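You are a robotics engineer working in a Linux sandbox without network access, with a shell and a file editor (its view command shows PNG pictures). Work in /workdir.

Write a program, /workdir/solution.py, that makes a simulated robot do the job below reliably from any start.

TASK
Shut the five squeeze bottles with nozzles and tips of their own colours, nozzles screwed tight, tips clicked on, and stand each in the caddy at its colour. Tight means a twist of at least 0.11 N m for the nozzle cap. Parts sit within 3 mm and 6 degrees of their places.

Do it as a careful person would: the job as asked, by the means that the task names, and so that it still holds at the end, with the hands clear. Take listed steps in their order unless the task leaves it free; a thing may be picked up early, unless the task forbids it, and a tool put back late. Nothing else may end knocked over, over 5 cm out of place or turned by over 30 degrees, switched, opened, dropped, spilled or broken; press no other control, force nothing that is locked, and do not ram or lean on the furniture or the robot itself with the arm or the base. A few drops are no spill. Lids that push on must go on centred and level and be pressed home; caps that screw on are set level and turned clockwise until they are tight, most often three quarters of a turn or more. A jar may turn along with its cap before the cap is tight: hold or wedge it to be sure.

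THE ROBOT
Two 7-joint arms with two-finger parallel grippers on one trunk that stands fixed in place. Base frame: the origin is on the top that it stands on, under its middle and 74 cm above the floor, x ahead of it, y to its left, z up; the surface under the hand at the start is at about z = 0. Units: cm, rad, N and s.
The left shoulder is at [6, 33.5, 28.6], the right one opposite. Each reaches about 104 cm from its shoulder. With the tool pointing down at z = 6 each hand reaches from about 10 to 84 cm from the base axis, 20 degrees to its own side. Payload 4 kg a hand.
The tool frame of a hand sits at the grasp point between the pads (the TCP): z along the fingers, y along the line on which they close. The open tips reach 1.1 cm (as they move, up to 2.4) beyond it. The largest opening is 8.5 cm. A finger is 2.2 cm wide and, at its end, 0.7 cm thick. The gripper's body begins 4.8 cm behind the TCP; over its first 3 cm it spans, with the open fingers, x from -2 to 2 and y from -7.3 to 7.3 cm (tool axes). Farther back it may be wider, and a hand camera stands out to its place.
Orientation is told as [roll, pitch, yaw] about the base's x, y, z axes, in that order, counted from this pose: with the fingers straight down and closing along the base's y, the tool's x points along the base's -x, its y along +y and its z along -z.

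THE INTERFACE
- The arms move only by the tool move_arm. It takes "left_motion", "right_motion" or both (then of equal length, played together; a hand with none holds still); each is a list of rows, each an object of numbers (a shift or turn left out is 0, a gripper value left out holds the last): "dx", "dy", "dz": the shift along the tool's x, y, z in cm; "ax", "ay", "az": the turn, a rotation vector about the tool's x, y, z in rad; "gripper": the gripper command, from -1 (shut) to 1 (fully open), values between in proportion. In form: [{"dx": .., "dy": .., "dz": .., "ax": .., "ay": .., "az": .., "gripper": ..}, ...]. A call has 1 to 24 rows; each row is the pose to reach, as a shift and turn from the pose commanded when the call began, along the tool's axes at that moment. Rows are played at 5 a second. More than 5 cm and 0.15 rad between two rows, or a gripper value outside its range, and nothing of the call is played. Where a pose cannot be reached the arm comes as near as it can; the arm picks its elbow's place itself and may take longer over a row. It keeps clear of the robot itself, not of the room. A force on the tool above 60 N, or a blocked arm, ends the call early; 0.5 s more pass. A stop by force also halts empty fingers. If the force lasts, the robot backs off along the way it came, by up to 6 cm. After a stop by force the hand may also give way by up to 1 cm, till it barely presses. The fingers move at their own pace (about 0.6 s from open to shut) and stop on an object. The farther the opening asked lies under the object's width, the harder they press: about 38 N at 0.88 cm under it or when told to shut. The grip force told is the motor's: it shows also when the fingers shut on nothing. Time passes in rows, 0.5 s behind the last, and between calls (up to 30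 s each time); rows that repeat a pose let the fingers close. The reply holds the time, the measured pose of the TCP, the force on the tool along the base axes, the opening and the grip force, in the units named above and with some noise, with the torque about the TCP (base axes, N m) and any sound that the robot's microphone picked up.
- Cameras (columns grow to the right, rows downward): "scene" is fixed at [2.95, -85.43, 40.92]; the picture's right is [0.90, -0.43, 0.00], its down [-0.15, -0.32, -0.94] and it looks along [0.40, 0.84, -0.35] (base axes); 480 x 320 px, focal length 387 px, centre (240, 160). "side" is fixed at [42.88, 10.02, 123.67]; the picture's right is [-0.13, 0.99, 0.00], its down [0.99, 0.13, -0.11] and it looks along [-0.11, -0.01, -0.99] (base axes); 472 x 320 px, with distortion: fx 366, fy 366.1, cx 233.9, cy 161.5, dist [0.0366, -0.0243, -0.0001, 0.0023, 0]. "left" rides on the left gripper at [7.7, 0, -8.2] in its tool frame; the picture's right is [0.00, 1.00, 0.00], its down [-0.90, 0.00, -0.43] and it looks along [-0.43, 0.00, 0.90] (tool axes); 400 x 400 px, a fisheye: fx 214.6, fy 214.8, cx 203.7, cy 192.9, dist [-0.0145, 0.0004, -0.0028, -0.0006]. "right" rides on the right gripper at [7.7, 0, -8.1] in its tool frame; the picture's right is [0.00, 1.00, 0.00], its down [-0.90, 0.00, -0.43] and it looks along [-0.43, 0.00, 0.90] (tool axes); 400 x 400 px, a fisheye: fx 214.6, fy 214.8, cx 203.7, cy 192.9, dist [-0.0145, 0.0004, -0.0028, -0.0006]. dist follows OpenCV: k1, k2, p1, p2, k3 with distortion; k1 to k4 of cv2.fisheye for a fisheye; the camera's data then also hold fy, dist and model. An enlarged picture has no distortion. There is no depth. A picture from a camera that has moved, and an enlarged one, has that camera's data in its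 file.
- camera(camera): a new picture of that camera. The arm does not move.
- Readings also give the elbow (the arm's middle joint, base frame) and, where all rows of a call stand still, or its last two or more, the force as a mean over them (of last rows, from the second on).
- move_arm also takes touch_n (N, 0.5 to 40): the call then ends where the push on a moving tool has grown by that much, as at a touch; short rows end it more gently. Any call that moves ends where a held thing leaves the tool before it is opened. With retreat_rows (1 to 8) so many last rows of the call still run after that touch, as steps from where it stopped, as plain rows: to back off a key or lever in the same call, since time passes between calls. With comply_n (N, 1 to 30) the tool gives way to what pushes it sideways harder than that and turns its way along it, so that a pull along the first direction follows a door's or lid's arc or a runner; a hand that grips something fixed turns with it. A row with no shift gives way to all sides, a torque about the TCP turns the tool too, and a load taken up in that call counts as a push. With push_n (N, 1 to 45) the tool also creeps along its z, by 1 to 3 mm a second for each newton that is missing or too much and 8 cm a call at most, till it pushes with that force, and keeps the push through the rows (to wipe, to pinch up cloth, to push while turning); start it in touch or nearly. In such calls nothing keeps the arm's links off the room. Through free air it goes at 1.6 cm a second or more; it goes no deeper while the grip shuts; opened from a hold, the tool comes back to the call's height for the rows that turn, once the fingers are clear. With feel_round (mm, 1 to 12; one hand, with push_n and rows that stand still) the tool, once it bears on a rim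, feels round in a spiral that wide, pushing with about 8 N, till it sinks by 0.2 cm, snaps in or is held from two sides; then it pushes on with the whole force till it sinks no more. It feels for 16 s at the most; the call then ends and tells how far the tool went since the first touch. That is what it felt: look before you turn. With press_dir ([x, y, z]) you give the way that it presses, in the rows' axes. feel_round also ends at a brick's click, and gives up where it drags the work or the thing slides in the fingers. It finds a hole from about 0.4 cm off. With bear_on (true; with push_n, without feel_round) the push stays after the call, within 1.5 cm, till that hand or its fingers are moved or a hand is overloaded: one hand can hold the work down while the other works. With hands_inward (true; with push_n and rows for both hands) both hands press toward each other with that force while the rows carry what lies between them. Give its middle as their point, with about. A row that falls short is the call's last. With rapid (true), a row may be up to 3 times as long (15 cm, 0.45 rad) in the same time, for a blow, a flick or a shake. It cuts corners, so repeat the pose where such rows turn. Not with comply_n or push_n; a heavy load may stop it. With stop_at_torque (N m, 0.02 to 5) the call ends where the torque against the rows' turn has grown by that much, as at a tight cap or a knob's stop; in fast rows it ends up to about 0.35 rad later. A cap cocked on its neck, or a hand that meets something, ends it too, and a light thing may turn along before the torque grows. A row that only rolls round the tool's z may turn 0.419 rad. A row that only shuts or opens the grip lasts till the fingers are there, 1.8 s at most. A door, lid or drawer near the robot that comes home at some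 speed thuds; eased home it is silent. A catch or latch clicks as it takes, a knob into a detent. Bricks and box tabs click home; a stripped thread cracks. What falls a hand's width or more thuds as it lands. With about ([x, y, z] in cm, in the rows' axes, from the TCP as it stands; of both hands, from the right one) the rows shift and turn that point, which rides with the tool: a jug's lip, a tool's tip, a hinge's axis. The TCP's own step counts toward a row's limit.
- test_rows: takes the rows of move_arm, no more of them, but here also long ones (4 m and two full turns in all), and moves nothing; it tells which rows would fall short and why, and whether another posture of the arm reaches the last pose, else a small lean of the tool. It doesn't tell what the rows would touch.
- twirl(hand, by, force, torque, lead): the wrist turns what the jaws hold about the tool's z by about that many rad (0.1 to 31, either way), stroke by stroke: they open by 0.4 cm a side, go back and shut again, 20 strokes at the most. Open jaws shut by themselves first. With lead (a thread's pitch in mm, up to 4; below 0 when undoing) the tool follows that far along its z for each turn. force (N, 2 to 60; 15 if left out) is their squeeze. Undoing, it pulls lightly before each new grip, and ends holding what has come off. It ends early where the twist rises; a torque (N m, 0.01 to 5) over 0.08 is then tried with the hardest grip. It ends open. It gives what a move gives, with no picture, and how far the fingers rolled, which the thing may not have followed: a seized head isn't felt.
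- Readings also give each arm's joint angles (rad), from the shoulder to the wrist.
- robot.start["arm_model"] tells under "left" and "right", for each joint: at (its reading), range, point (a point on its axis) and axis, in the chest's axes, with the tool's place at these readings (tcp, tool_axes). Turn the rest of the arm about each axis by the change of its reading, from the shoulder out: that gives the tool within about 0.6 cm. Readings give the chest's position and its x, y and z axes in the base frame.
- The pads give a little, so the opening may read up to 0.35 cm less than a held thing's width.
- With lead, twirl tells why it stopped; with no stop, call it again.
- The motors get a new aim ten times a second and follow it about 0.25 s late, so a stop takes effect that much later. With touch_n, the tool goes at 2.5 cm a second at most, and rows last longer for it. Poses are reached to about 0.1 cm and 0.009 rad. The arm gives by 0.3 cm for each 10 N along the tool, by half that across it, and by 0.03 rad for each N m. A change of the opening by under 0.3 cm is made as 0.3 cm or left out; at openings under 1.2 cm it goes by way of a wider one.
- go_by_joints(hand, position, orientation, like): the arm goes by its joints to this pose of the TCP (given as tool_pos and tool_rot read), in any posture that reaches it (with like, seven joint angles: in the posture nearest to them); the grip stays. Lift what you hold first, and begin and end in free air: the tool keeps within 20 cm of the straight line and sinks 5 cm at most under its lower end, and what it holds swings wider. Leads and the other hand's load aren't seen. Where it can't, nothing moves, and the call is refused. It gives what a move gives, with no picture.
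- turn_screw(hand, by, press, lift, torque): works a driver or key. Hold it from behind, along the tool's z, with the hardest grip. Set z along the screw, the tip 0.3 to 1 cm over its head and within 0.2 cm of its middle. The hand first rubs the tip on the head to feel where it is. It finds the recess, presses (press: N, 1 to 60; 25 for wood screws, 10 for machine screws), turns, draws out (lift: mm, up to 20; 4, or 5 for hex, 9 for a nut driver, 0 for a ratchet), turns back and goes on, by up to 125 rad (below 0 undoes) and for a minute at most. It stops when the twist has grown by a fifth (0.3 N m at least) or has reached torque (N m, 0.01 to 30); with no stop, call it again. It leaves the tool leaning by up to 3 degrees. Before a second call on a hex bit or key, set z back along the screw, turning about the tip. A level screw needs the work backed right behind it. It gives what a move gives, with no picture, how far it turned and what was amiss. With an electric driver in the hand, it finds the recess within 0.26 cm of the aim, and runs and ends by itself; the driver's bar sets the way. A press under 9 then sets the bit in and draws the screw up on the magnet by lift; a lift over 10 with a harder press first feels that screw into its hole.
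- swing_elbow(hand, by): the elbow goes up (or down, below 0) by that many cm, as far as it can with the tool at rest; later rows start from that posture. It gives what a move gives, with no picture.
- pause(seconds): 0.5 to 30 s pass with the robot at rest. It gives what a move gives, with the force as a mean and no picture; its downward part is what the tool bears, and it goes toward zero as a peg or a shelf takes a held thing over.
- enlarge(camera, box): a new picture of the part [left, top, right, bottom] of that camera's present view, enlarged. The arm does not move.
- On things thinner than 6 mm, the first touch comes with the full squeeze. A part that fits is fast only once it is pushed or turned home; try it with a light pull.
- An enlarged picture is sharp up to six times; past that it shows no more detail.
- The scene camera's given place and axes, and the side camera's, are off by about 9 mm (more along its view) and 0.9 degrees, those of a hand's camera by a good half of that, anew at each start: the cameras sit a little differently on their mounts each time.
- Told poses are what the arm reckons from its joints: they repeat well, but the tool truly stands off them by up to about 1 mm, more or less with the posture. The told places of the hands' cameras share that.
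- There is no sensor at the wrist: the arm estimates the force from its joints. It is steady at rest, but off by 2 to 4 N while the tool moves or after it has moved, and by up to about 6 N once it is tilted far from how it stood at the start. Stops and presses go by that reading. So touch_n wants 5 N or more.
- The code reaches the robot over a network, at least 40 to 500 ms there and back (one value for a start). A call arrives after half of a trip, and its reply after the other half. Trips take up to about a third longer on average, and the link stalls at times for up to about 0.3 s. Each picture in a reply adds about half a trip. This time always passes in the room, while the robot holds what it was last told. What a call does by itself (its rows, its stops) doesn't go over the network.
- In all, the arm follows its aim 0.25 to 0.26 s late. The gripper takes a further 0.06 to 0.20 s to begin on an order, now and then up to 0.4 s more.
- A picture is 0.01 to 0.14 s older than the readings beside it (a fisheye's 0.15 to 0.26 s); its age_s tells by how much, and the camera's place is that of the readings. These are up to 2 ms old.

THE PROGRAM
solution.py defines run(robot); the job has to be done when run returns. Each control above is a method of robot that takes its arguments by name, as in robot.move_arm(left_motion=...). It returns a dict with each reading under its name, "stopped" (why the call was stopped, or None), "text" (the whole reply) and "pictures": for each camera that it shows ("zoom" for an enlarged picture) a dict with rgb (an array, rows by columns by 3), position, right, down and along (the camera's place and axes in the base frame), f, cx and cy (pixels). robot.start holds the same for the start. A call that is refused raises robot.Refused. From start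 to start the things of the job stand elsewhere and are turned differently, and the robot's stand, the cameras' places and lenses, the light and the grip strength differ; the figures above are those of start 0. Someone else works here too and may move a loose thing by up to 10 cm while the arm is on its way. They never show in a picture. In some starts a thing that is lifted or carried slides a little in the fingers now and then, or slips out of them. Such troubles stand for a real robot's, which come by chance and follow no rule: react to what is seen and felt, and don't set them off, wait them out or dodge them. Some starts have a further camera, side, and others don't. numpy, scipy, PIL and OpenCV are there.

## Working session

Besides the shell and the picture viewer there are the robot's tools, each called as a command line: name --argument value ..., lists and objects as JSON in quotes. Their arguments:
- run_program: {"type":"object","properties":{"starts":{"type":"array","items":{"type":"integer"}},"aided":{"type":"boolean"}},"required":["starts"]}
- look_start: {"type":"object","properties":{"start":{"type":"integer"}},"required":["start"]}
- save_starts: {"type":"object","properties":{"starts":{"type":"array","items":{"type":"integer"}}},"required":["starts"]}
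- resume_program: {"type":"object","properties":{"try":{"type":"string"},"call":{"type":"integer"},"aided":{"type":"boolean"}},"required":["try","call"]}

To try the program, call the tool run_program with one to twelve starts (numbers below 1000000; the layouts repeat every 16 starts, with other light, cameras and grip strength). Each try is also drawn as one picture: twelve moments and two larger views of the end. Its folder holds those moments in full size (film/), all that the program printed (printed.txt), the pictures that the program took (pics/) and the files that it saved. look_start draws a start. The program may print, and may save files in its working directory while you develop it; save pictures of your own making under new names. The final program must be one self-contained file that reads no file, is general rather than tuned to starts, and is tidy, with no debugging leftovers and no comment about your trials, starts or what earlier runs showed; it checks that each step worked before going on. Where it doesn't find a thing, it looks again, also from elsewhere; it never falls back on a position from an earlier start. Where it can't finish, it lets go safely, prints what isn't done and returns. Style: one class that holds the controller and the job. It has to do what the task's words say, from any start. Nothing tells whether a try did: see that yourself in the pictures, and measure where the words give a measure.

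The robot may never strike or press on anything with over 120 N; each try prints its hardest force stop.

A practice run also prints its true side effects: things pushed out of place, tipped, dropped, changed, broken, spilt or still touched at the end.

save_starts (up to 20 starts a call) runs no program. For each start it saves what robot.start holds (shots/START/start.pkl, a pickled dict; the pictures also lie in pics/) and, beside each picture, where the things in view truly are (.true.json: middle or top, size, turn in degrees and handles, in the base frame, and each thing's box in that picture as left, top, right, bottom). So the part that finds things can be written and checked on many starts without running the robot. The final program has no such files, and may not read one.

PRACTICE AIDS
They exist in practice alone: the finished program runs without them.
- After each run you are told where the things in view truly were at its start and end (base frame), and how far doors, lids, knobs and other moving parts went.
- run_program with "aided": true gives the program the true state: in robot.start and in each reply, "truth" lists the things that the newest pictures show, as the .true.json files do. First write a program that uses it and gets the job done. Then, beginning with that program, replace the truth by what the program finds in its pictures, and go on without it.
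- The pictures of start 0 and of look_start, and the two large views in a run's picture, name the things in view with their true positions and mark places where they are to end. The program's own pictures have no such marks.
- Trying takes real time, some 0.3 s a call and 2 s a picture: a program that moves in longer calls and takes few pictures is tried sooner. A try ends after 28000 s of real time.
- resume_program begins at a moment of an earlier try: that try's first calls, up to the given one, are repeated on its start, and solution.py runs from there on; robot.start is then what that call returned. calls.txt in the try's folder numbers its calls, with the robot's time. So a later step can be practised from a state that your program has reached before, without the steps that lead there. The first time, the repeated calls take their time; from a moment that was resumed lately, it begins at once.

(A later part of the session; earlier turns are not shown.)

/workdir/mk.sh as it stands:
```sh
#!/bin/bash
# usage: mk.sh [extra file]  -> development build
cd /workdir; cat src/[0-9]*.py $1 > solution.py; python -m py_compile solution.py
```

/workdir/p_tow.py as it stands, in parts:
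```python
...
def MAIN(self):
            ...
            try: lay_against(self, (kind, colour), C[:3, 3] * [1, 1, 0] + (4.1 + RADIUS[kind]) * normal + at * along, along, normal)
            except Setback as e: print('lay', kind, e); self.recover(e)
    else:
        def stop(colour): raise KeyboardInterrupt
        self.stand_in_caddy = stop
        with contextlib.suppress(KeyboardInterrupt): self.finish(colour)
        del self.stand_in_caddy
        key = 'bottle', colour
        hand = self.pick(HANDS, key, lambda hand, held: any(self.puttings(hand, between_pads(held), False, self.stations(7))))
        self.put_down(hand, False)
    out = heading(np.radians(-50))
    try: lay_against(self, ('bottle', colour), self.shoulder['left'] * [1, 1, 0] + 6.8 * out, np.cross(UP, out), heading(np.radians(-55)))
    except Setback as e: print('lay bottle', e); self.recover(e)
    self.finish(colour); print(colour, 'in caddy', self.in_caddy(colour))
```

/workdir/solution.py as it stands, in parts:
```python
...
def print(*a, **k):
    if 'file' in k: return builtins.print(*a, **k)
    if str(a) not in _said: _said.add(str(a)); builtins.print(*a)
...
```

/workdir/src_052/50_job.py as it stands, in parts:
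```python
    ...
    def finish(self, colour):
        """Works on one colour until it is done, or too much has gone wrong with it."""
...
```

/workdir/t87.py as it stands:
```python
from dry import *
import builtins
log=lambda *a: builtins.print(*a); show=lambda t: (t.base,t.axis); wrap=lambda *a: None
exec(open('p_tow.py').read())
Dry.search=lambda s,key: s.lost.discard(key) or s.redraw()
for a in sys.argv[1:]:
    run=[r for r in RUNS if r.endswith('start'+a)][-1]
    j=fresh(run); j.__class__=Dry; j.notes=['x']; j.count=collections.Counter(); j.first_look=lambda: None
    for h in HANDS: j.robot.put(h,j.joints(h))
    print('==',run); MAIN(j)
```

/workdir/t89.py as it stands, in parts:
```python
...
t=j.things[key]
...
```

View /workdir/v/a.png

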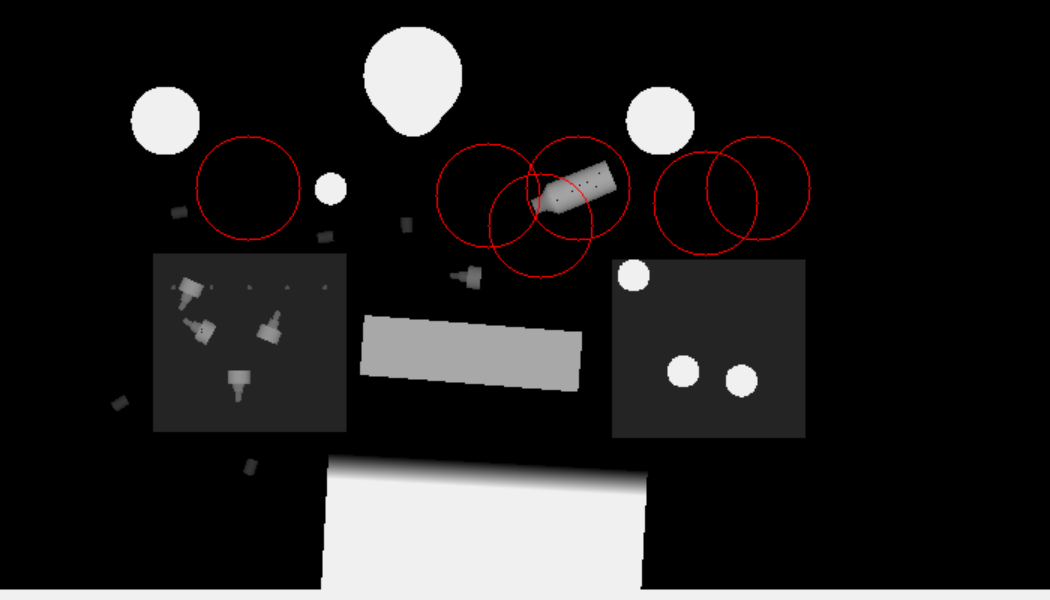

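```bash
cd /workdir && python - <<'E'
s=open('p_tow.py').read()
s=s.replace("""        def stop(colour): raise KeyboardInterrupt
        self.stand_in_caddy = stop
        with contextlib.suppress(KeyboardInterrupt): self.finish(colour)
        del self.stand_in_caddy
""","""        def stop(self, colour): raise KeyboardInterrupt
        kept, type(self).stand_in_caddy = type(self).stand_in_caddy, stop
        with contextlib.suppress(KeyboardInterrupt): self.finish(colour)
        type(self).stand_in_caddy = kept
""")
open('p_tow.py','w').write(s)
E
export OMP_NUM_THREADS=1 OPENBLAS_NUM_THREADS=1; ./mk.sh p_tow.py; timeout 550 python t87.py 13 2 3 4 5 6 7 2>&1 | grep -E "==|mode|caddy|lay|LAID" | cut -c1-200
```

```text
== 033_start13
mode 0 yellow
LAID (array([ 6.85, 24.84,  2.05]), array([0.77, 0.64, 0.  ])) off [ 0. -0.  0.]
yellow in caddy True
== 033_start2
    print('==',run); MAIN(j)
```

run_program --starts '[13]' --aided true

```text
start 13: the program ran to its end; ended at 575 s after 390 calls; force stops 0; side effects: sq yellow nozzle is still touched; picture: runs/056_start13/film.png
truly, at the start (base frame, cm): bottle caddy middle [35.8, 9.0, 2.1], turned -90.0 degrees; squeeze bottle middle [36.3, 41.7, 6.4], turned 80.0 degrees; squeeze bottle middle [15.2, 56.2, 2.1], turned 87.0 degrees; squeeze bottle middle [36.4, 34.9, 6.4], turned -160.0 degrees; squeeze bottle middle [16.4, 29.7, 5.5], turned 21.0 degrees; squeeze bottle middle [24.1, 38.4, 6.4], turned 100.0 degrees; nozzle cap middle [43.4, -3.0, 1.4], turned -8.0 degrees; tip cap middle [24.7, 1.2, 0.7], turned -25.0 degrees; nozzle cap middle [50.4, -15.1, 1.4], turned 75.0 degrees; tip cap middle [24.3, -19.1, 1.6], turned 108.0 degrees; nozzle cap middle [30.2, -23.2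, 2.3], turned -107.0 degrees; tip cap middle [25.1, -3.9, 0.7], turned -17.0 degrees; nozzle cap middle [33.6, -39.2, 1.4], turned -163.0 degrees; tip cap middle [48.8, -5.9, 0.7], turned -12.0 degrees; nozzle cap middle [42.4, -37.7, 1.4], turned -141.0 degrees; tip cap middle [23.6, 21.5, 0.7], turned -169.0 degrees
truly, at the end (base frame, cm): bottle caddy middle [35.8, 9.0, 2.1], turned -90.0 degrees; squeeze bottle middle [36.3, 41.7, 6.4], turned 80.0 degrees; squeeze bottle middle [20.0, 7.0, 9.4], turned -96.0 degrees; squeeze bottle middle [36.4, 34.9, 6.4], turned -160.0 degrees; squeeze bottle middle [16.7, -6.0, 5.5], turned 80.0 degrees; squeeze bottle middle [24.1, 38.4, 6.4], turned 100.0 degrees; nozzle cap middle [43.4, -3.0, 1.4], turned -8.0 degrees; tip cap middle [24.7, 1.2, 0.7], turned -25.0 degrees; nozzle cap middle [20.0, 7.0, 15.6], turned 12.0 degrees; tip cap middle [20.0, 6.9, 17.4], turned -17.0 degrees; nozzle cap middle [30.5, -23.3, 2.3], turned -18.0 degrees; tip cap middle [25.1, -3.9, 0.7], turned -17.0 degrees; nozzle cap middle [33.6, -39.2, 1.4], turned -163.0 degrees; tip cap middle [48.8, -5.9, 0.7], turned -12.0 degrees; nozzle cap middle [42.4, -37.7, 1.4], turned -141.0 degrees; tip cap middle [35.1, -17.0, 1.5], turned -45.0 degrees
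mode 0 yellow
EXC Setback('there is no place to put it down')
clock 575 calls 390 cpu 66
```

```bash
cd /workdir && tail -40 runs/056_start13/log.txt | cut -c1-220
```

```text
519s #350     make_way -> True
      fit v60 share 0.91 b moved [ 0.04 -0.01  0.01] 0.2deg
528s #356    travel right, [<[20.03  7.01 18.41] x[0.92 0.38 0.  ] z[ 0.  0. -1.]>, <[20.03  7.01 12
529s #357    feel -> 0.09
532s #358    feel -> 1.18
535s #359    release right, 9
538s #361  press_tip yellow
538s #361   choose_grasp -> {hand=right pose=<[20.02  7.02 12.35] x[0.97 0.26 0.  ] z[ 0.  0. -1.]> width=2.80 cost=0.07 opening=4.40}
539s #362   travel right, [<[20.02  7.02 24.35] x[0.97 0.26 0.  ] z[ 0.  0. -1.]>, <[20.02  7.02 17
541s #365   examine -> b:yellow [20.08  6.96  0.  ] [0. 0. 1.] [9.65, 12.55] err [ 0.08 -0.04  0.  ] tilt 0
543s #368   examine -> b:yellow [20.06  6.98  0.  ] [0. 0. 1.] [9.65, 12.55] err [ 0.06 -0.02  0.  ] tilt 0
543s #368   choose_grasp -> {hand=right pose=<[20.04  6.98 12.35] x[0.97 0.26 0.  ] z[ 0.  0. -1.]> width=2.80 cost=0.09 opening=4.40}
547s #371   feel -> 0.73
554s #373 ** move_arm 14 None None  [20.09, 7.04, 16.83] [-0.8, -0.8, 14.2] [-0.29, -0.03, 0.09]
556s #374 ** move_arm 22 snap None  [20.14, 7.22, 16.77] [-1.2, -1.3, 21.9] [-0.32, -0.07, 0.1]
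558s #376 choose_grasp -> {hand=right pose=<[20.57  7.27 12.59] x[ 0.8   0.46 -0.37] z[-0.32 -0.19 -0.93]> width=2.80 cost=1.03 opening=4.40}
559s #377 travel right, [<[24.46  9.52 23.72] x[ 0.8   0.46 -0.37] z[-0.32 -0.19 -0.93]>, <[22.19
564s #381 examine -> b:yellow [20.01  6.99  0.  ] [0. 0. 1.] [9.65, 12.45] err [ 0.01 -0.01  0.  ] tilt 0
566s #384 examine -> b:yellow [20.01  6.98  0.  ] [0. 0. 1.] [9.65, 12.45] err [ 0.01 -0.02  0.  ] tilt 0
566s #384 choose_grasp -> {hand=right pose=<[20.52  7.27 12.59] x[ 0.8   0.46 -0.37] z[-0.32 -0.19 -0.93]> width=2.80 cost=0.94 opening=4.40}
566s #384 take {hand=right pose=<[20.52  7.27 12.59] x[ 0.8   0.46 -0.37] z[-0.32 -0.19 -0.93]> width=2.80 cost=0.94 opening=4.40}, [bottle, yellow]
568s #385  feel -> 0.08
571s #386  close_on -> True
566s #384 take -> None
      fit v65 share 0.94 b moved [ 0.03 -0.04  0.02] 0.3deg
575s #390 put_down right, False
Traceback (most recent call last):
  File "solution.py", line 2299, in run
    try: MAIN(job)
         ~~~~^^^^^
  File "solution.py", line 2387, in MAIN
    self.put_down(hand, False)
    ~~~~~~~~~~~~~^^^^^^^^^^^^^
  File "solution.py", line 2226, in g
    try: r = f(self, *a, **k)
             ~^^^^^^^^^^^^^^^
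  File "solution.py", line 1652, in put_down
    raise Setback('there is no place to put it down')
<run_path>.Setback: there is no place to put it down
```

```bash
cd /workdir && sed -i 's/hand = self.pick(HANDS, key, lambda hand, held: any(/hand = self.pick(HANDS, key, lambda hand, held: held.axis[2] > -.8 and any(/' p_tow.py && export OMP_NUM_THREADS=1 OPENBLAS_NUM_THREADS=1; ./mk.sh p_tow.py; timeout 550 python t87.py 13 2>&1 | tail -8 | cut -c1-200
```

```text
== 033_start13
mode 0 yellow
LAID (array([ 6.85, 24.84,  2.05]), array([0.77, 0.64, 0.  ])) off [ 0. -0.  0.]
yellow in caddy True
```

run_program --starts '[13]' --aided true

```text
start 13: the program ran to its end; ended at 896 s after 588 calls; force stops 0; side effects: none; picture: runs/057_start13/film.png
truly, at the start (base frame, cm): bottle caddy middle [35.8, 9.0, 2.1], turned -90.0 degrees; squeeze bottle middle [36.3, 41.7, 6.4], turned 80.0 degrees; squeeze bottle middle [15.2, 56.2, 2.1], turned 87.0 degrees; squeeze bottle middle [36.4, 34.9, 6.4], turned -160.0 degrees; squeeze bottle middle [16.4, 29.7, 5.5], turned 21.0 degrees; squeeze bottle middle [24.1, 38.4, 6.4], turned 100.0 degrees; nozzle cap middle [43.4, -3.0, 1.4], turned -8.0 degrees; tip cap middle [24.7, 1.2, 0.7], turned -25.0 degrees; nozzle cap middle [50.4, -15.1, 1.4], turned 75.0 degrees; tip cap middle [24.3, -19.1, 1.6], turned 108.0 degrees; nozzle cap middle [30.2, -23.2, 2.3], turned -107.0 degrees; tip cap middle [25.1, -3.9, 0.7], turned -17.0 degrees; nozzle cap middle [33.6, -39.2, 1.4], turned -163.0 degrees; tip cap middle [48.8, -5.9, 0.7], turned -12.0 degrees; nozzle cap middle [42.4, -37.7, 1.4], turned -141.0 degrees; tip cap middle [23.6, 21.5, 0.7], turned -169.0 degrees
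truly, at the end (base frame, cm): bottle caddy middle [35.8, 9.0, 2.1], turned -90.0 degrees; squeeze bottle middle [36.3, 41.7, 6.4], turned 80.0 degrees; squeeze bottle middle [36.9, 14.7, 6.5], turned 15.0 degrees; squeeze bottle middle [36.4, 34.9, 6.4], turned -160.0 degrees; squeeze bottle middle [16.6, -6.0, 5.5], turned 80.0 degrees; squeeze bottle middle [24.1, 38.4, 6.4], turned 100.0 degrees; nozzle cap middle [43.4, -3.0, 1.4], turned -8.0 degrees; tip cap middle [24.7, 1.2, 0.7], turned -25.0 degrees; nozzle cap middle [36.9, 14.7, 12.7], turned 116.0 degrees; tip cap middle [36.9, 14.7, 14.4], turned 88.0 degrees; nozzle cap middle [29.8, -23.0, 2.3], turned 162.0 degrees; tip cap middle [25.1, -3.9, 0.7], turned -17.0 degrees; nozzle cap middle [33.6, -39.2, 1.4], turned -163.0 degrees; tip cap middle [48.8, -5.9, 0.7], turned -12.0 degrees; nozzle cap middle [42.4, -37.7, 1.4], turned -141.0 degrees; tip cap middle [35.1, -17.1, 1.5], turned -44.0 degrees
mode 0 yellow
yellow in caddy True
clock 896 calls 588 cpu 102
```

```bash
cd /workdir && awk '/LAID/{f=1} f' runs/057_start13/log.txt | cut -c1-200 | grep -v "choose_grasp -> None" | head -90
```

```text
LAID b:yellow [ 6.66 24.94  2.05] [0.77 0.64 0.  ] [9.65, 12.45] off [-0.18  0.08  0.  ]
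694s #463 finish yellow
694s #463  hold_up_lying yellow
694s #463   rearrange [left], [bottle, yellow], 
694s #463    tow [bottle, yellow]
694s #463     choose_grasp -> {hand=right pose=<[17.12 32.65  3.45] x[ 0.77  0.64 -0.  ] z[-0.31  0.37 -0.88]> width=1.30 cost=1.30 opening=2.90}
700s #464     travel right, [<[20.8  28.23 13.99] x[ 0.77  0.64 -0.  ] z[-0.31  0.37 -0.88]>, <[18.66
700s #464      make_way -> True
709s #471     examine -> b:yellow [ 6.76 24.83  2.05] [0.78 0.63 0.  ] [9.65, 12.45] err [ 0.12  0.   -0.05] tilt 90
712s #474     examine -> b:yellow [ 6.73 24.81  2.05] [0.78 0.63 0.  ] [9.65, 12.45] err [ 0.1  -0.01 -0.05] tilt 90
712s #474     choose_grasp -> {hand=right pose=<[17.28 32.41  3.45] x[ 0.78  0.63 -0.  ] z[-0.3   0.37 -0.88]> width=1.30 cost=1.08 opening=2.90}
712s #474     take {hand=right pose=<[17.28 32.41  3.45] x[ 0.78  0.63 -0.  ] z[-0.3   0.37 -0.88]> width=1.30 cost=1.08 opening=2.90}, [bottle, yellow]
715s #475      feel -> 0.04
718s #476      close_on -> True
712s #474     take -> None
719s #477     feel -> 0.07
723s #478     release right, 9
694s #463    tow -> True
725s #480  hold_up_lying yellow
725s #480   rearrange [left], [bottle, yellow], 
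725s #480    choose_grasp -> {hand=right pose=<[10.72 21.59  3.41] x[ 0.78  0.63 -0.  ] z[-0.16  0.2  -0.97]> width=4.10 cost=2.45 opening=5.70}
727s #481    travel right, [<[12.66 19.18 15.01] x[ 0.78  0.63 -0.  ] z[-0.16  0.2  -0.97]>, <[11.53
731s #485    examine -> b:yellow [ 6.62 19.13  2.05] [0.78 0.62 0.  ] [9.65, 12.45] err [ 0.11  0.06 -0.05] tilt 90
734s #488    examine -> b:yellow [ 6.6  19.12  2.05] [0.78 0.63 0.  ] [9.65, 12.45] err [ 0.09  0.06 -0.05] tilt 90
734s #488    choose_grasp -> {hand=right pose=<[10.56 21.82  3.41] x[0.78 0.63 0.  ] z[-0.16  0.2  -0.97]> width=4.10 cost=2.41 opening=5.70}
734s #488    take {hand=right pose=<[10.56 21.82  3.41] x[0.78 0.63 0.  ] z[-0.16  0.2  -0.97]> width=4.10 cost=2.41 opening=5.70}, [bottle, yellow]
737s #490     feel -> 0.12
740s #491     close_on -> True
734s #488    take -> None
      fit v79 share 0.77 b moved [ 0.01 -0.05 -0.03] 0.2deg
744s #495    put_down right, False, 
744s #495     choose_grasp -> {hand=left pose=<[ 39.16 -26.93   3.36] x[0.92 0.38 0.  ] z[ 0.  0. -1.]> width=4.10 cost=0.52 opening=5.70}
744s #495     travel right, [<[ 39.09 -26.96  10.34] x[ 0.92  0.38 -0.01] z[-0.01 -0.   -1.  ]>, <[ 3
      fit v80 share 0.76 b moved [ 0.04 -0.07 -0.03] 0.1deg
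760s #501     travel right, [<[ 39.06 -26.98  10.37] x[ 0.92  0.38 -0.01] z[-0.01 -0.   -1.  ]>, <[ 3
762s #502     feel -> 0.09
764s #503     feel -> 1.19
767s #504     release right, 9
770s #506  hold_up_lying yellow
770s #506   choose_grasp -> {hand=left pose=<[ 39.2  -26.92   3.36] x[0.92 0.38 0.  ] z[ 0.  0. -1.]> width=4.10 cost=0.52 opening=5.70}
771s #507   travel left, [<[ 39.2  -26.92  15.36] x[0.92 0.38 0.  ] z[ 0.  0. -1.]>, <[ 39.2  -26.9
771s #507    make_way -> True
782s #514   examine -> b:yellow [ 34.72 -28.86   2.95] [0.92 0.38 0.  ] [9.65, 12.45] err [ 0.    0.25 -0.05] tilt 90
785s #517   examine -> b:yellow [ 34.73 -28.85   2.95] [0.92 0.38 0.  ] [9.65, 12.45] err [ 0.01  0.26 -0.05] tilt 90
785s #517   choose_grasp -> {hand=left pose=<[ 39.14 -27.02   3.36] x[0.92 0.38 0.  ] z[ 0.  0. -1.]> width=4.10 cost=0.20 opening=5.70}
785s #517   take {hand=left pose=<[ 39.14 -27.02   3.36] x[0.92 0.38 0.  ] z[ 0.  0. -1.]> width=4.10 cost=0.20 opening=5.70}, [bottle, yellow]
787s #518    feel -> 0.06
790s #519    close_on -> True
785s #517   take -> None
      fit v83 share 0.78 b moved [-0.12  0.16 -0.05] 0.6deg
794s #523   travel left, [<[31.21 -9.55 24.8 ] x[-0. -0.  1.] z[-0.42 -0.91 -0.  ]>]
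      fit v84 share 0.74 b moved [ 0.01 -0.02  0.04] 0.6deg
812s #529  set_aside 
812s #529   travel right, [<[31.02 -9.92 43.37] x[ 0.97 -0.26 -0.  ] z[-0.   -0.01 -1.  ]>, <[31.01
      fit v86 share 0.87 b moved [ 0.   -0.01 -0.02] 0.1deg
821s #537   fit_to_both -> [b:yellow [ 30.97 -10.07  20.01] [0. 0. 1.] [9.65, 12.45] err [-0.01 -0.04  0.01] tilt 0]
      fit v86 share 0.89 b moved [-0.   -0.    0.01] 0.1deg t moved [-0.01 -0.01  0.01] 0.2deg
821s #537   fit_to_both -> [b:yellow [ 30.96 -10.08  20.02] [0.   0.01 1.  ] [9.65] err [-0.01 -0.04  0.02] tilt 0, t:yellow [ 31.01 -10.02  32.47] [0.   0.01 1.  ]  err [ 0.01 -0.02 -0.08] tilt 0]
      fit v87 share 0.78 t moved [ 0.02  0.   -0.03] 0.1deg
826s #540   feel -> 0.06
829s #541   close_on -> True
833s #544   put_down right
833s #544    travel right, [<[20.03  6.98 18.34] x[ 0.92 -0.38 -0.  ] z[-0.  0. -1.]>, <[20.03  6.98
833s #544     make_way -> True
      fit v88 share 0.91 b moved [-0.01 -0.05  0.03] 0.3deg
842s #550    travel right, [<[20.03  6.99 18.34] x[ 0.92 -0.38 -0.  ] z[-0.  0. -1.]>, <[20.03  6.99
844s #551    feel -> 0.04
846s #552    feel -> 1.15
850s #553    release right, 9
852s #555  stand_in_caddy yellow
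852s #555   choose_grasp -> {hand=right pose=<[19.94  7.03 12.35] x[ 0.97 -0.26  0.  ] z[ 0.  0. -1.]> width=2.80 cost=0.07 opening=4.40}
853s #556   travel right, [<[19.94  7.03 24.35] x[ 0.97 -0.26  0.  ] z[ 0.  0. -1.]>, <[19.94  7.03
855s #559   examine -> b:yellow [20.   7.1  0. ] [0. 0. 1.] [9.65, 12.45] err [0.1 0.  0. ] tilt 0
858s #562   examine -> b:yellow [20.    7.09  0.  ] [0. 0. 1.] [9.65, 12.45] err [ 0.1  -0.01  0.  ] tilt 0
858s #562   choose_grasp -> {hand=right pose=<[19.98  7.1  12.35] x[ 0.97 -0.26  0.  ] z[ 0.  0. -1.]> width=2.80 cost=0.09 opening=4.40}
858s #562   take {hand=right pose=<[19.98  7.1  12.35] x[ 0.97 -0.26  0.  ] z[ 0.  0. -1.]> width=2.80 cost=0.09 opening=4.40}, [bottle, yellow]
859s #563    feel -> 0.08
862s #564    close_on -> True
858s #562   take -> None
      fit v91 share 0.91 b moved [-0.   -0.05 -0.  ] 0.6deg
866s #568   travel right, [<[36.85 14.44 30.29] x[-0.71  0.71  0.01] z[-0.  0. -1.]>, <[36.85 14.44
877s #570   sight_hole -> True
      fit v93 share 0.77 b moved [0.12 0.02 0.08] 0.1deg
882s #577   sight_hole -> True
      fit v95 share 0.85 b moved [0.07 0.06 0.04] 0.2deg
888s #585   feel -> 0.49
894s #586   release right, 9
```

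View /workdir/runs/057_start13/film.png

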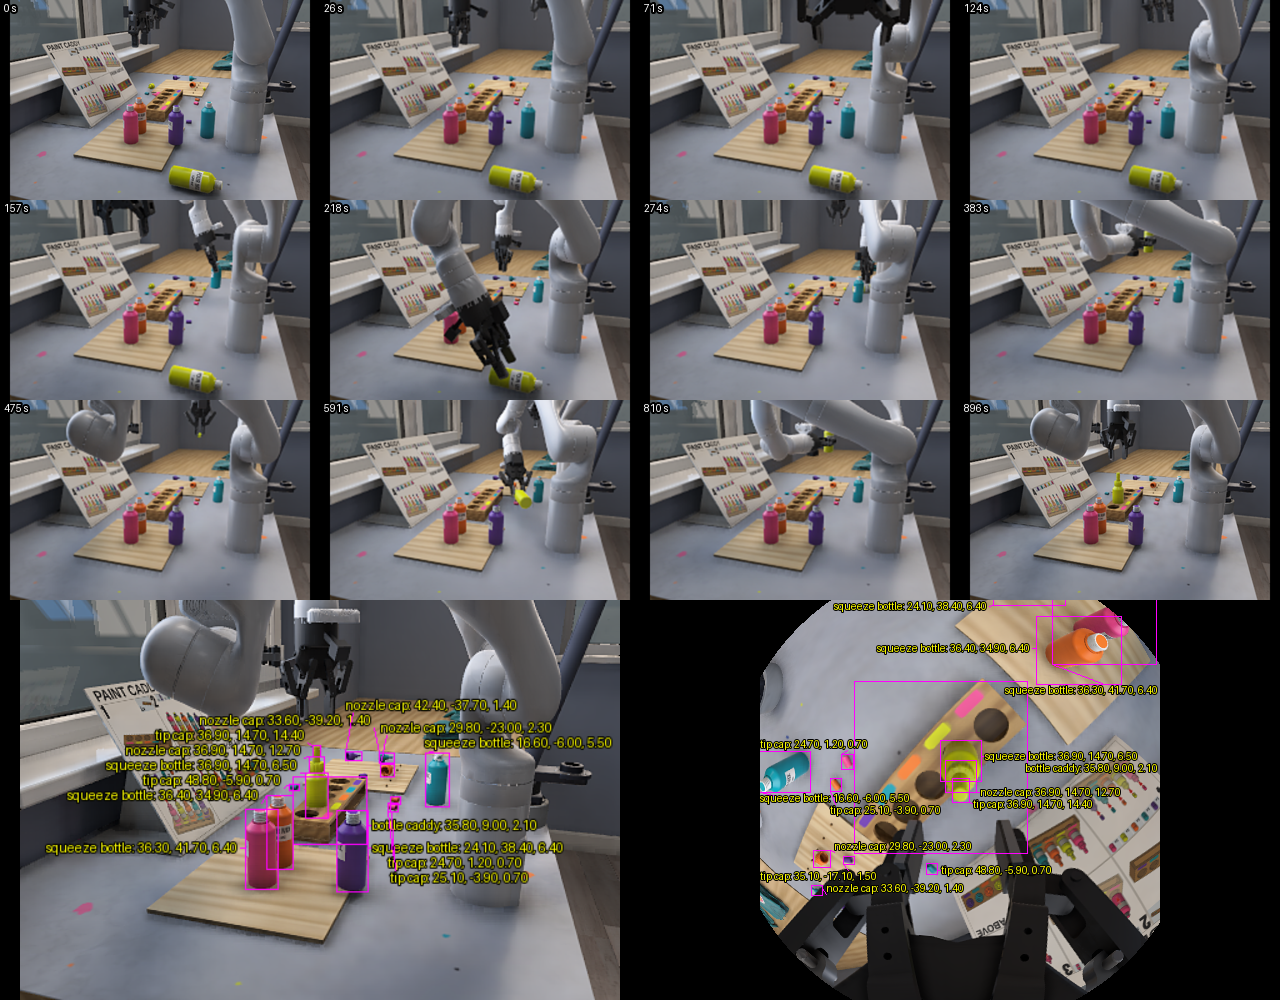

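```bash
cd /workdir && export OMP_NUM_THREADS=1 OPENBLAS_NUM_THREADS=1 && cat src/[0-8]*.py > solution.py && python -m py_compile solution.py && cp solution.py final_058.py && rm -rf src_058 && cp -r src src_058 && wc solution.py && awk '{ if (length($0) > 140) print FILENAME": "FNR": "length($0) }' solution.py; (python -m pyflakes solution.py 2>&1 || true) | head; (timeout 500 python dry.py s1 s2 s3 s4 s5 > d1.txt 2>&1 & timeout 500 python dry.py s6 s7 s8 s9 s10 > d2.txt 2>&1; wait); cut -c1-300 d1.txt d2.txt
```

```text
  2191  13846 119059 solution.py
python3.13: No module named pyflakes
028_start10 1 cpu 46 gap 2.4 {'direct': 133, 'park': 22, 'via': 1} te/pu/or/ye/pi R:b-orange R:b-yellow R:b-pink | OK
028_start13 2 cpu 52 gap 2.4 {'direct': 141, 'park': 24, 'via': 1} pu/te/pi/ye/or R:b-purple R:t-teal R:b-teal R:n-teal R:b-pink R:b-yellow | OK
028_start5 3 cpu 60 gap 2.4 {'direct': 138, 'park': 21, 'via': 3} te/ye/pi/pu/or R:b-teal R:t-teal R:b-yellow R:b-pink R:b-purple R:t-purple | OK
028_start7 4 cpu 50 gap 2.2 {'direct': 137, 'park': 22, 'via': 3} pu/or/te/pi/ye R:b-purple R:b-orange R:t-orange R:b-teal R:b-pink | OK
028_start8 5 cpu 45 gap 2.4 {'direct': 137, 'park': 22, 'via': 7} ye/or/pi/pu/te R:n-yellow R:b-orange R:b-pink R:b-purple R:n-teal R:t-teal | OK
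029_start0 6 cpu 56 gap 2.4 {'direct': 155, 'park': 26, 'via': 2} pu/te/ye/pi/or R:b-teal R:n-teal R:t-teal R:b-yellow R:b-pink R:n-pink R:n-orange | OK
029_start11 7 cpu 47 gap 2.4 {'direct': 138, 'park': 24, 'via': 1} te/pu/or/ye/pi R:n-purple R:t-purple R:b-orange R:b-yellow | OK
029_start12 8 cpu 56 gap 2.3 {'direct': 151, 'park': 24, 'via': 2} or/pu/ye/te/pi R:b-purple R:t-purple R:b-yellow R:n-yellow R:b-teal R:b-pink R:t-pink | OK
029_start2 9 cpu 48 gap 2.2 {'direct': 126, 'park': 20, 'NOWAY': 4} pi/pu/te/or/ye R:b-teal R:t-teal R:b-orange | OK
029_start3 10 cpu 41 gap 2.4 {'direct': 140, 'park': 23, 'via': 3} te/pu/or/ye/pi R:b-purple R:n-purple R:b-orange R:n-pink | OK
```

```bash
cd /workdir && cat src/20_arm.py
```

```text
class Setback(Exception):
    """A step did not work; place tells where the table needs another look, if anywhere."""

    def __init__(self, message, place=None):
        super().__init__(message)
        self.place = place


class NoWay(Setback):
    """An arm finds no way to a pose."""


class OutOfReach(Setback):
    """A thing cannot be found or grasped as things stand."""


class BottleJob:
    """The controller of the two arms and the job that they do."""

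    def __init__(self, robot):
        self.robot = robot
        self.reading = robot.start
        chest = np.array(robot.start['chest position'])
        arms = robot.start['arm_model']
        self.shoulder = {h: chest + [*arms[h]['point'][0][:2], arms[h]['point'][1][2]] for h in HANDS}
        self.posts = [(chest, 6.6, 60)] + [(self.shoulder[h], 4.6, 34) for h in HANDS]
        self.stand = np.max([pillar(*post) for post in self.posts], 0)
        self.joint_range = {h: np.array(arms[h]['range']) for h in HANDS}
        self.fisheye = {h: robot.start['pictures'][h] for h in HANDS}
        self.cast = {h: colour_cast(self.fisheye[h]['rgb']) for h in HANDS}
        self.lens_mount = {h: np.linalg.inv(self.tool(h)) @ camera_pose(self.fisheye[h]) for h in HANDS}
        self.lens_error = {h: np.eye(4) for h in HANDS}
        self.held = dict.fromkeys(HANDS)        # each hand's load, in its tool frame
        self.grip_width = {}
        self.at_work = False                    # whether the left hand holds its bottle ready for the right one
        self.things = {}                        # what lies on the table, by kind and colour
        self.lost = set()
        self.misses = []                        # places where a closer look found nothing
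        self.caddy = self.furniture = self.heights = self.swollen = None
        self.blocked = deque(maxlen=3)          # places where putting a thing down has lately failed
        self.failures = {h: deque(maxlen=12) for h in HANDS}    # poses that a hand has lately fallen short of, or missed with
        self.surveys = 0
        self.random = np.random.default_rng(0)
        self.snapped = self.giving_up = False

    # ------------------------------------------------------------------ readings and plain moves

    def call(self, control, **arguments):
        try:
            reply = getattr(self.robot, control)(**arguments)
        except self.robot.Refused as refusal:
            raise NoWay(f'{control} was refused: {refusal}') from None
        if 'left_tool_pos' in reply:
            self.reading = reply
        self.snapped |= any(sound in str(reply.get('heard')) for sound in ('snap', 'click'))
        for hand in HANDS:
            if self.held[hand] and self.opening(hand) < self.grip_width[hand] - .7:
                thing = self.let_go(hand)
                self.lost.add(key_of(thing))
                raise Setback(f'the {thing.colour} {thing.kind} slipped out of the {hand} hand')
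        return reply

    def tool(self, hand):
        axes = Rotation.from_euler('xyz', self.reading[f'{hand}_tool_rot']).as_matrix() @ FINGERS_DOWN
        return pose_of(self.reading[f'{hand}_tool_pos'], axes)

    def joints(self, hand):
        return np.array(self.reading[f'{hand}_joint angles'])

    def opening(self, hand):
        return self.reading[f'{hand}_gripper_width']

    def error_to(self, hand, pose):
        """The shift and the turn from the tool to a pose, in the tool's axes."""
        delta = np.linalg.inv(self.tool(hand)) @ pose
        return delta[:3, 3], Rotation.from_matrix(delta[:3, :3]).as_rotvec()

    def move(self, hand, pose, step=3., **options):
        """Moves in a straight line and tells why the move was stopped, if it was."""
        shift, twist = self.error_to(hand, pose)
        count = int(min(24, 1 + max(np.linalg.norm(shift) / step, np.linalg.norm(twist) / 0.12)))
        rows = [dict(zip(('dx', 'dy', 'dz', 'ax', 'ay', 'az'), (np.r_[shift, twist] * k / count).tolist()))
                for k in range(1, count + 1)]
        return self.call('move_arm', **{f'{hand}_motion': rows}, **options)['stopped']

    def go(self, hand, pose, tolerance=None):
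        """Moves through free air; with a tolerance, corrects until the reading is that near."""
        for _ in range(4):
            stopped = self.move(hand, pose)
            if stopped:
                raise Setback(f'the {hand} hand was stopped: {stopped}', self.tool(hand)[:3, 3])
            shift, twist = map(np.linalg.norm, self.error_to(hand, pose))
            if shift < (tolerance or 0.5) and twist < 0.03:
                return
        if shift > 0.5 or twist > 0.05:
            self.failures[hand].append(pose)
            raise NoWay(f'the {hand} hand falls short')

    def lift(self, hand, pose):
        """Rises to the pose and tells so; where the robot's own body is in the way, backs out along the fingers instead."""
        try:
            self.go(hand, pose)
        except NoWay:
            if self.hand_room(backed(self.tool(hand), 9), self.opening(hand)) > 0:
                self.go(hand, backed(self.tool(hand), 9))
            return False
        return True

    def feel(self, hand, pose, step=.3):
        """Moves gently until the pose or a touch, and tells how far from the pose it ends."""
        self.move(hand, pose, step, touch_n=8)
        return np.linalg.norm(self.error_to(hand, pose)[0])

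    def grip(self, hand, width):
        command = float(np.clip(2 * width / FULL_OPENING - 1, -1, 1))
        self.call('move_arm', **{f'{hand}_motion': [{'gripper': command}] * 2})
        return self.opening(hand)

    def free_hands(self):
        return [hand for hand in HANDS if not self.held[hand]]

    def load(self, hand):
        """What the hand holds, in the base frame."""
        return moved(self.held[hand], self.tool(hand))

    def take_hold(self, hand, thing):
        self.held[hand] = moved(thing, np.linalg.inv(self.tool(hand)))
        self.grip_width[hand] = self.opening(hand)

    def let_go(self, hand):
        """Counts the hand's load among the things on the table again."""
        thing = self.things[key_of(self.held[hand])] = self.load(hand)
        self.held[hand] = None
        self.at_work &= hand != 'left'
        return thing

    # ------------------------------------------------------------------ kinematics and ways

    def inverse(self, hand, poses):
        """Joint angles (poses, postures, 7) for all elbow swings and both shoulder branches."""
        axes = poses[:, None, :3, :3]
        line = poses[:, None, :3, 3] - WRIST_TO_TCP * axes[..., 2] - self.shoulder[hand]
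        length = np.linalg.norm(line, axis=-1, keepdims=True)
        along = line / length
        cosine = np.clip((UPPER_ARM ** 2 + length ** 2 - FOREARM ** 2) / (2 * UPPER_ARM * length), -1, 1)
        lean = UP + [0, .3 * SIDE[hand], 0]
        high = unit(lean - (along @ lean)[..., None] * along)
        out = np.cos(SWINGS)[:, None] * high + np.sin(SWINGS)[:, None] * np.cross(along, high)
        sine = np.sqrt(1 - cosine ** 2)
        upper, across = cosine * along + sine * out, sine * along - cosine * out
        bend = np.arccos(np.clip(np.sum(unit(line - UPPER_ARM * upper) * upper, -1), -1, 1))
        frame = np.stack([across, np.cross(upper, across), upper], -1)
        wrist = np.swapaxes(frame @ turns(1, bend), -1, -2) @ axes @ np.diag([-1., -1., 1.])

        def zyz(m, sign):
            return [np.arctan2(sign * m[..., 1, 2], sign * m[..., 0, 2]),
                    sign * np.arccos(np.clip(m[..., 2, 2], -1, 1)),
                    np.arctan2(sign * m[..., 2, 1], -sign * m[..., 2, 0])]

        return np.stack(zyz(frame, BRANCHES) + [bend] + zyz(wrist, 1), -1) * JOINT_SIGNS[hand]

    def forward(self, hand, joints):
        """The tool's pose, and points along the middle of the arm's links, for joint angles (..., 7)."""
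        a = np.moveaxis(joints * JOINT_SIGNS[hand], -1, 0)
        upper = turns(2, a[0]) @ turns(1, a[1]) @ turns(2, a[2])
        fore = upper @ turns(1, a[3])
        axes = fore @ turns(2, a[4]) @ turns(1, a[5]) @ turns(2, a[6]) @ np.diag([-1., -1., 1.])
        elbow = self.shoulder[hand] + UPPER_ARM * upper[..., 2]
        wrist = elbow + FOREARM * fore[..., 2]
        pose = np.zeros(joints.shape[:-1] + (4, 4))
        pose[..., :3, :3], pose[..., :3, 3], pose[..., 3, 3] = axes, wrist + WRIST_TO_TCP * axes[..., 2], 1
        links = [start[..., None, :] + np.array(steps)[:, None] * frame[..., None, :, 2] for start, frame, steps in (
            (elbow, upper, range(-20, 0, 5)), (elbow, fore, range(0, 31, 5)), (wrist, axes, range(0, 17, 4)))]
        return pose, np.concatenate(links, -2)

    def headroom(self, points, margin, stand_margin=None):
        """How far sets of points (..., n, 3) stay above everything, past a margin to all sides; the robot's stand has its own."""
        margins = margin, margin + .4 if stand_margin is None else stand_margin
        if margins not in self.swollen:
            self.swollen[margins] = np.maximum(swollen(self.heights, margins[0]), swollen(self.stand, margins[1]))
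        return (points[..., 2] - self.swollen[margins][cells(points)]).min(-1)

    def hand_room(self, poses, opening):
        """The headroom of the hand at these poses."""
        pads, body = hand_points(opening)
        return np.minimum(self.headroom(carried(poses, pads), PAD_MARGIN), self.headroom(carried(poses, body), BODY_MARGIN))

    def postures(self, hand, poses):
        """Joint angles at the first pose from which straight moves reach the others; best first, with costs."""
        joints = self.inverse(hand, np.array(poses))
        low, high = self.joint_range[hand].T
        margin = np.minimum(joints - low, high - joints).min((0, 2))
        smooth = np.abs(np.diff(joints, axis=0)).max((0, 2), initial=0) < 1.5
        free = (self.headroom(self.forward(hand, joints)[1], LINK_MARGIN) > 0).all(0)
        straightest = joints[..., [3, 5]].min((0, 2))
        wrist = backed(poses[0], WRIST_TO_TCP)[:3, 3]
        round_mast = max(0, min(18 - wrist[0], 18 - SIDE[hand] * wrist[1]))
        failed = sum((np.abs(np.array(poses) - pose) < [.35, .35, .35, 2.5]).all((1, 2)).any() for pose in self.failures[hand])
        cost = (.8 * SWINGS ** 2 + .25 * np.abs(joints[0] - self.joints(hand)).max(-1) + .2 * round_mast + 2 * failed
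                + 4 * np.maximum(0, .35 - margin) + 3 * np.maximum(0, .6 - straightest))
        usable = (margin > .08) & smooth & free & (straightest > .25) & (round_mast < 13)
        order = [k for k in np.argsort(cost) if usable[k]]
        return joints[0, order], cost[order]

    def outside(self, hand, joints):
        """Points on the hand and on what it holds, and along the links, at these joint angles."""
        pose, links = self.forward(hand, joints)
        points = list(hand_points(self.opening(hand))) + ([surface(self.held[hand], 1.)] if self.held[hand] else [])
        return carried(pose, np.concatenate(points)), links

    def arm_gap(self, hand, path, other=None):
        """The least distance, up to 9, between this arm along a path of joint angles and the other arm."""
        radii = (0, LINK_RADIUS)
        others = zip(self.outside(OTHER[hand], self.joints(OTHER[hand]) if other is None else other), radii)
        return min(9, *(cKDTree(theirs).query(mine.reshape(-1, 3), distance_upper_bound=9 + a + b)[0].min() - a - b
                        for (theirs, a), (mine, b) in itertools.product(others, zip(self.outside(hand, path), radii))))

    def raised(self, hand, joints, gap):
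        """Joint angles step by step straight up from these, as far as the arm goes and keeps the gap to the other one."""
        low, high = self.joint_range[hand].T
        pose, found = self.forward(hand, joints)[0], [joints]
        for options in self.inverse(hand, np.array([shifted(pose, UP * rise) for rise in range(5, 31, 5)])):
            nearest = options[np.argmin(np.abs(options - found[-1]).sum(1))]
            if (np.abs(nearest - found[-1]).max() > .8 or np.minimum(nearest - low, high - nearest).min() < .03
                    or self.arm_gap(hand, nearest) < gap):
                break
            found.append(nearest)
        return found

    def way(self, hand, goal, gap):
        """Corners in joint space that lead to the goal, clear of the room and by the gap of the other arm.

        The first corner lies straight over the tool, and the last one over the goal.  Gives None if no way is found.
        """
        held, (low, high) = self.held[hand], self.joint_range[hand].T
        loose = held and held.mounted and held.mounted[-1] in (LOOSE_NOZZLE, LOOSE_TIP) and stands(self.load(hand))
        rear = min(REARMOST, self.outside(hand, np.array([self.joints(hand), goal]))[0][..., 0].min() - 3)

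        def clear(a, b, margin):
            path = between([a, b])
            points, links = self.outside(hand, path)
            return (self.headroom(points, margin, margin - 1).min() > 0 and points[..., 0].min() > rear
                    and self.headroom(links, LINK_RADIUS + margin, 2 + margin).min() > 0
                    and not (loose and (self.forward(hand, path)[0][:, 2, :3] @ held.axis).min() < .8)
                    and (gap == -np.inf or self.arm_gap(hand, path) > gap))

        for margin in (3., 1.2):
            ahead, behind = ([[joints] for joints in self.raised(hand, end, gap) if clear(joints, joints, margin)]
                             for end in (self.joints(hand), goal))
            for i, k in sorted(np.ndindex(len(ahead), len(behind)), key=lambda pair: sum(pair) + .1 * max(pair)):
                if clear(ahead[i][0], behind[k][0], margin):
                    return ahead[i] + behind[k]
            for scatter in np.linspace(.2, 1, 300 if ahead and behind else 0):
                first, last = (tree[self.random.integers(len(tree))] for tree in (ahead, behind))
                via = first[-1] + self.random.random() * (last[0] - first[-1]) + self.random.normal(0, scatter, 7)
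                via = np.clip(via, np.maximum(low + .1, [-4, -4, -4, .4, -4, .3, -4]), high - .1)
                reached, leads_on = clear(first[-1], via, margin), clear(via, last[0], margin)
                if reached and leads_on:
                    return first + [via] + last
                if reached:
                    ahead.append(first + [via])
                if leads_on:
                    behind.append([via] + last)
        return None

    def go_by_joints(self, hand, joints, splits=4):
        """Goes along a straight leg in joint space; in halves where it is long or refused."""
        start, pose = self.joints(hand), self.forward(hand, joints)[0]
        with warnings.catch_warnings():
            warnings.simplefilter('ignore')
            angles = Rotation.from_matrix(pose[:3, :3] @ FINGERS_DOWN).as_euler('xyz')
        if np.abs(joints - start)[:6].max() < 1.3 or splits < 3:
            try:
                stopped = self.call('go_by_joints', hand=hand, position=pose[:3, 3].tolist(),
                                    orientation=angles.tolist(), like=joints.tolist())['stopped']
            except NoWay:
                if not splits:
                    raise
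            else:
                if stopped:
                    raise Setback(f'the {hand} arm was stopped: {stopped}', self.tool(hand)[:3, 3])
                return
        for corner in ((start + joints) / 2, joints):
            self.go_by_joints(hand, corner, splits - 1)

    def follow_way(self, hand, goal):
        """Takes the arm to just over the goal, past the other arm; tells whether that worked."""
        start_gap, goal_gap = (self.arm_gap(hand, joints) for joints in (self.joints(hand), goal))
        way = goal_gap > 1 and self.way(hand, goal, min(3, start_gap - .3, goal_gap - .3))
        if not way:
            return False
        try:
            if np.abs(way[0] - self.joints(hand)).max() > .01 and not self.lift(hand, self.forward(hand, way[0])[0]):
                return False
            for corner in way[1:]:
                self.go_by_joints(hand, corner)
        except NoWay:
            return False
        return True

    def travel(self, hand, poses, together=False):
        """Takes the arm to the first pose, in a posture that also reaches the others.

        The other arm makes way where it has to, unless both are to work together.
        """
        options = self.inverse(hand, np.array(poses))
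        for goal in self.postures(hand, poses)[0][:4]:
            shift, twist = self.error_to(hand, poses[0])
            near = np.hypot(*shift[:2]) < 2.5 and np.linalg.norm(twist) < .3 and np.abs(goal - self.joints(hand)).max() < .8
            if not together:
                work = options[:, np.argmin(np.abs(options[0] - goal).sum(1))]
                way = [] if near else self.way(hand, goal, -np.inf)
                if way is None:
                    continue
                path = np.r_[between([self.joints(hand), *way, goal]), work]
                if self.arm_gap(hand, path) < 5 and not self.make_way(OTHER[hand], path) and self.arm_gap(hand, work) < 3:
                    continue
            if near or self.follow_way(hand, goal):
                return self.go(hand, poses[0])
        self.failures[hand].append(poses[0])
        raise NoWay(f'the {hand} arm finds no way')

    def make_way(self, hand, path=None):
        """Parks the arm on its own side, clear of a path that the other arm is to take; tells whether that worked.

        The hand turns only about the vertical.
        """
        tool, options = self.tool(hand), []
        for x, y, z, spin in itertools.product((22, 34, 44), (32, 48, 64), (32, 44), np.arange(8) * np.pi / 4):
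            place = pose_of([x, y * SIDE[hand], z], turn(spin * UP) @ tool[:3, :3])
            joints, costs = self.postures(hand, [place])
            if len(joints) and self.hand_room(place, FULL_OPENING) > 8:
                options.append((costs[0] + np.linalg.norm(place[:3, 3] - tool[:3, 3]) / 40, joints[0], place))
        options.sort(key=lambda option: option[0])
        clear = (option for gap in (7, 4) for option in options if path is None or self.arm_gap(OTHER[hand], path, option[1]) > gap)
        for _, joints, place in itertools.islice(clear, 4):
            if self.follow_way(hand, joints):
                self.go(hand, place)
                return True
        return False

    # ------------------------------------------------------------------ pictures

    def enlarge(self, hand, box):
        shot = self.call('enlarge', camera=hand, box=[int(round(v)) for v in box])['pictures']['zoom']
        return Record(hand=hand, rgb=shot['rgb'], f=shot['f'], centre=np.array([shot['cx'], shot['cy']]),
                      told=camera_pose(shot), hands=[(self.tool(h), self.opening(h)) for h in HANDS])

    def wide_view(self, hand):
        """Four enlarged quarters of the middle of the camera's view, joined into one picture."""
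        self.call('pause', seconds=.5)
        cx, cy = self.fisheye[hand]['cx'], self.fisheye[hand]['cy']
        size, f = 840, 500.
        joined = np.zeros((size, size, 3), np.uint8)
        for sx, sy in itertools.product((-1, 1), (-1, 1)):
            tile = self.enlarge(hand, [*np.minimum([cx - sx, cy - sy], [cx + sx * 134, cy + sy * 134]),
                                       *np.maximum([cx - sx, cy - sy], [cx + sx * 134, cy + sy * 134])])
            scale = f / tile.f
            warp = np.c_[scale * np.eye(2), size / 2 - scale * tile.centre]
            part = np.s_[(sy > 0) * size // 2:(1 + (sy > 0)) * size // 2, (sx > 0) * size // 2:(1 + (sx > 0)) * size // 2]
            joined[part] = cv2.warpAffine(tile.rgb, warp, (size, size))[part]
        return Record(hand=hand, rgb=joined, f=f, centre=np.full(2, size / 2), told=tile.told)

    def close_view(self, hand, point, radius):
        """An enlarged picture of the ball of that radius round the point."""
        self.call('pause', seconds=.5)
        x, y, z = self.tool(hand)[:3, :3].T @ (point - self.tool(hand)[:3, 3]) - LENS
        seen = np.array([y, -x * np.cos(LENS_SLANT) - z * np.sin(LENS_SLANT), z * np.cos(LENS_SLANT) - x * np.sin(LENS_SLANT)])
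        camera = self.fisheye[hand]
        off = np.hypot(*seen[:2]) + 1e-9
        middle = [camera['cx'], camera['cy']] + camera['f'] * np.arctan2(off, seen[2]) * seen[:2] / off
        half = np.clip(camera['f'] * radius / np.linalg.norm(seen), 30, 120)
        middle = np.clip(middle, half, np.array(camera['rgb'].shape[1::-1]) - half)
        return self.enlarge(hand, [*(middle - half), *(middle + half)])
```

```bash
cd /workdir && python - <<'E'
import ast,re
src=open('solution.py').read(); t=ast.parse(src)
names=[]
for n in ast.walk(t):
    if isinstance(n,(ast.FunctionDef,ast.ClassDef)): names.append(n.name)
    if isinstance(n,(ast.Import,ast.ImportFrom)): names+= [(a.asname or a.name).split('.')[0] for a in n.names]
for n in t.body:
    if isinstance(n,ast.Assign):
        for tg in n.targets:
            names+=[x.id for x in ast.walk(tg) if isinstance(x,ast.Name)]
print([n for n in names if len(re.findall(r'\b'+n+r'\b',src))<2])
print(re.findall(r'open\(|pickle|truth|log\(',src))
E
cmp solution.py final_058.py
```

```text
[]
['log(', 'log(', 'log(', 'log(', 'log(', 'log(', 'log(', 'log(']
```

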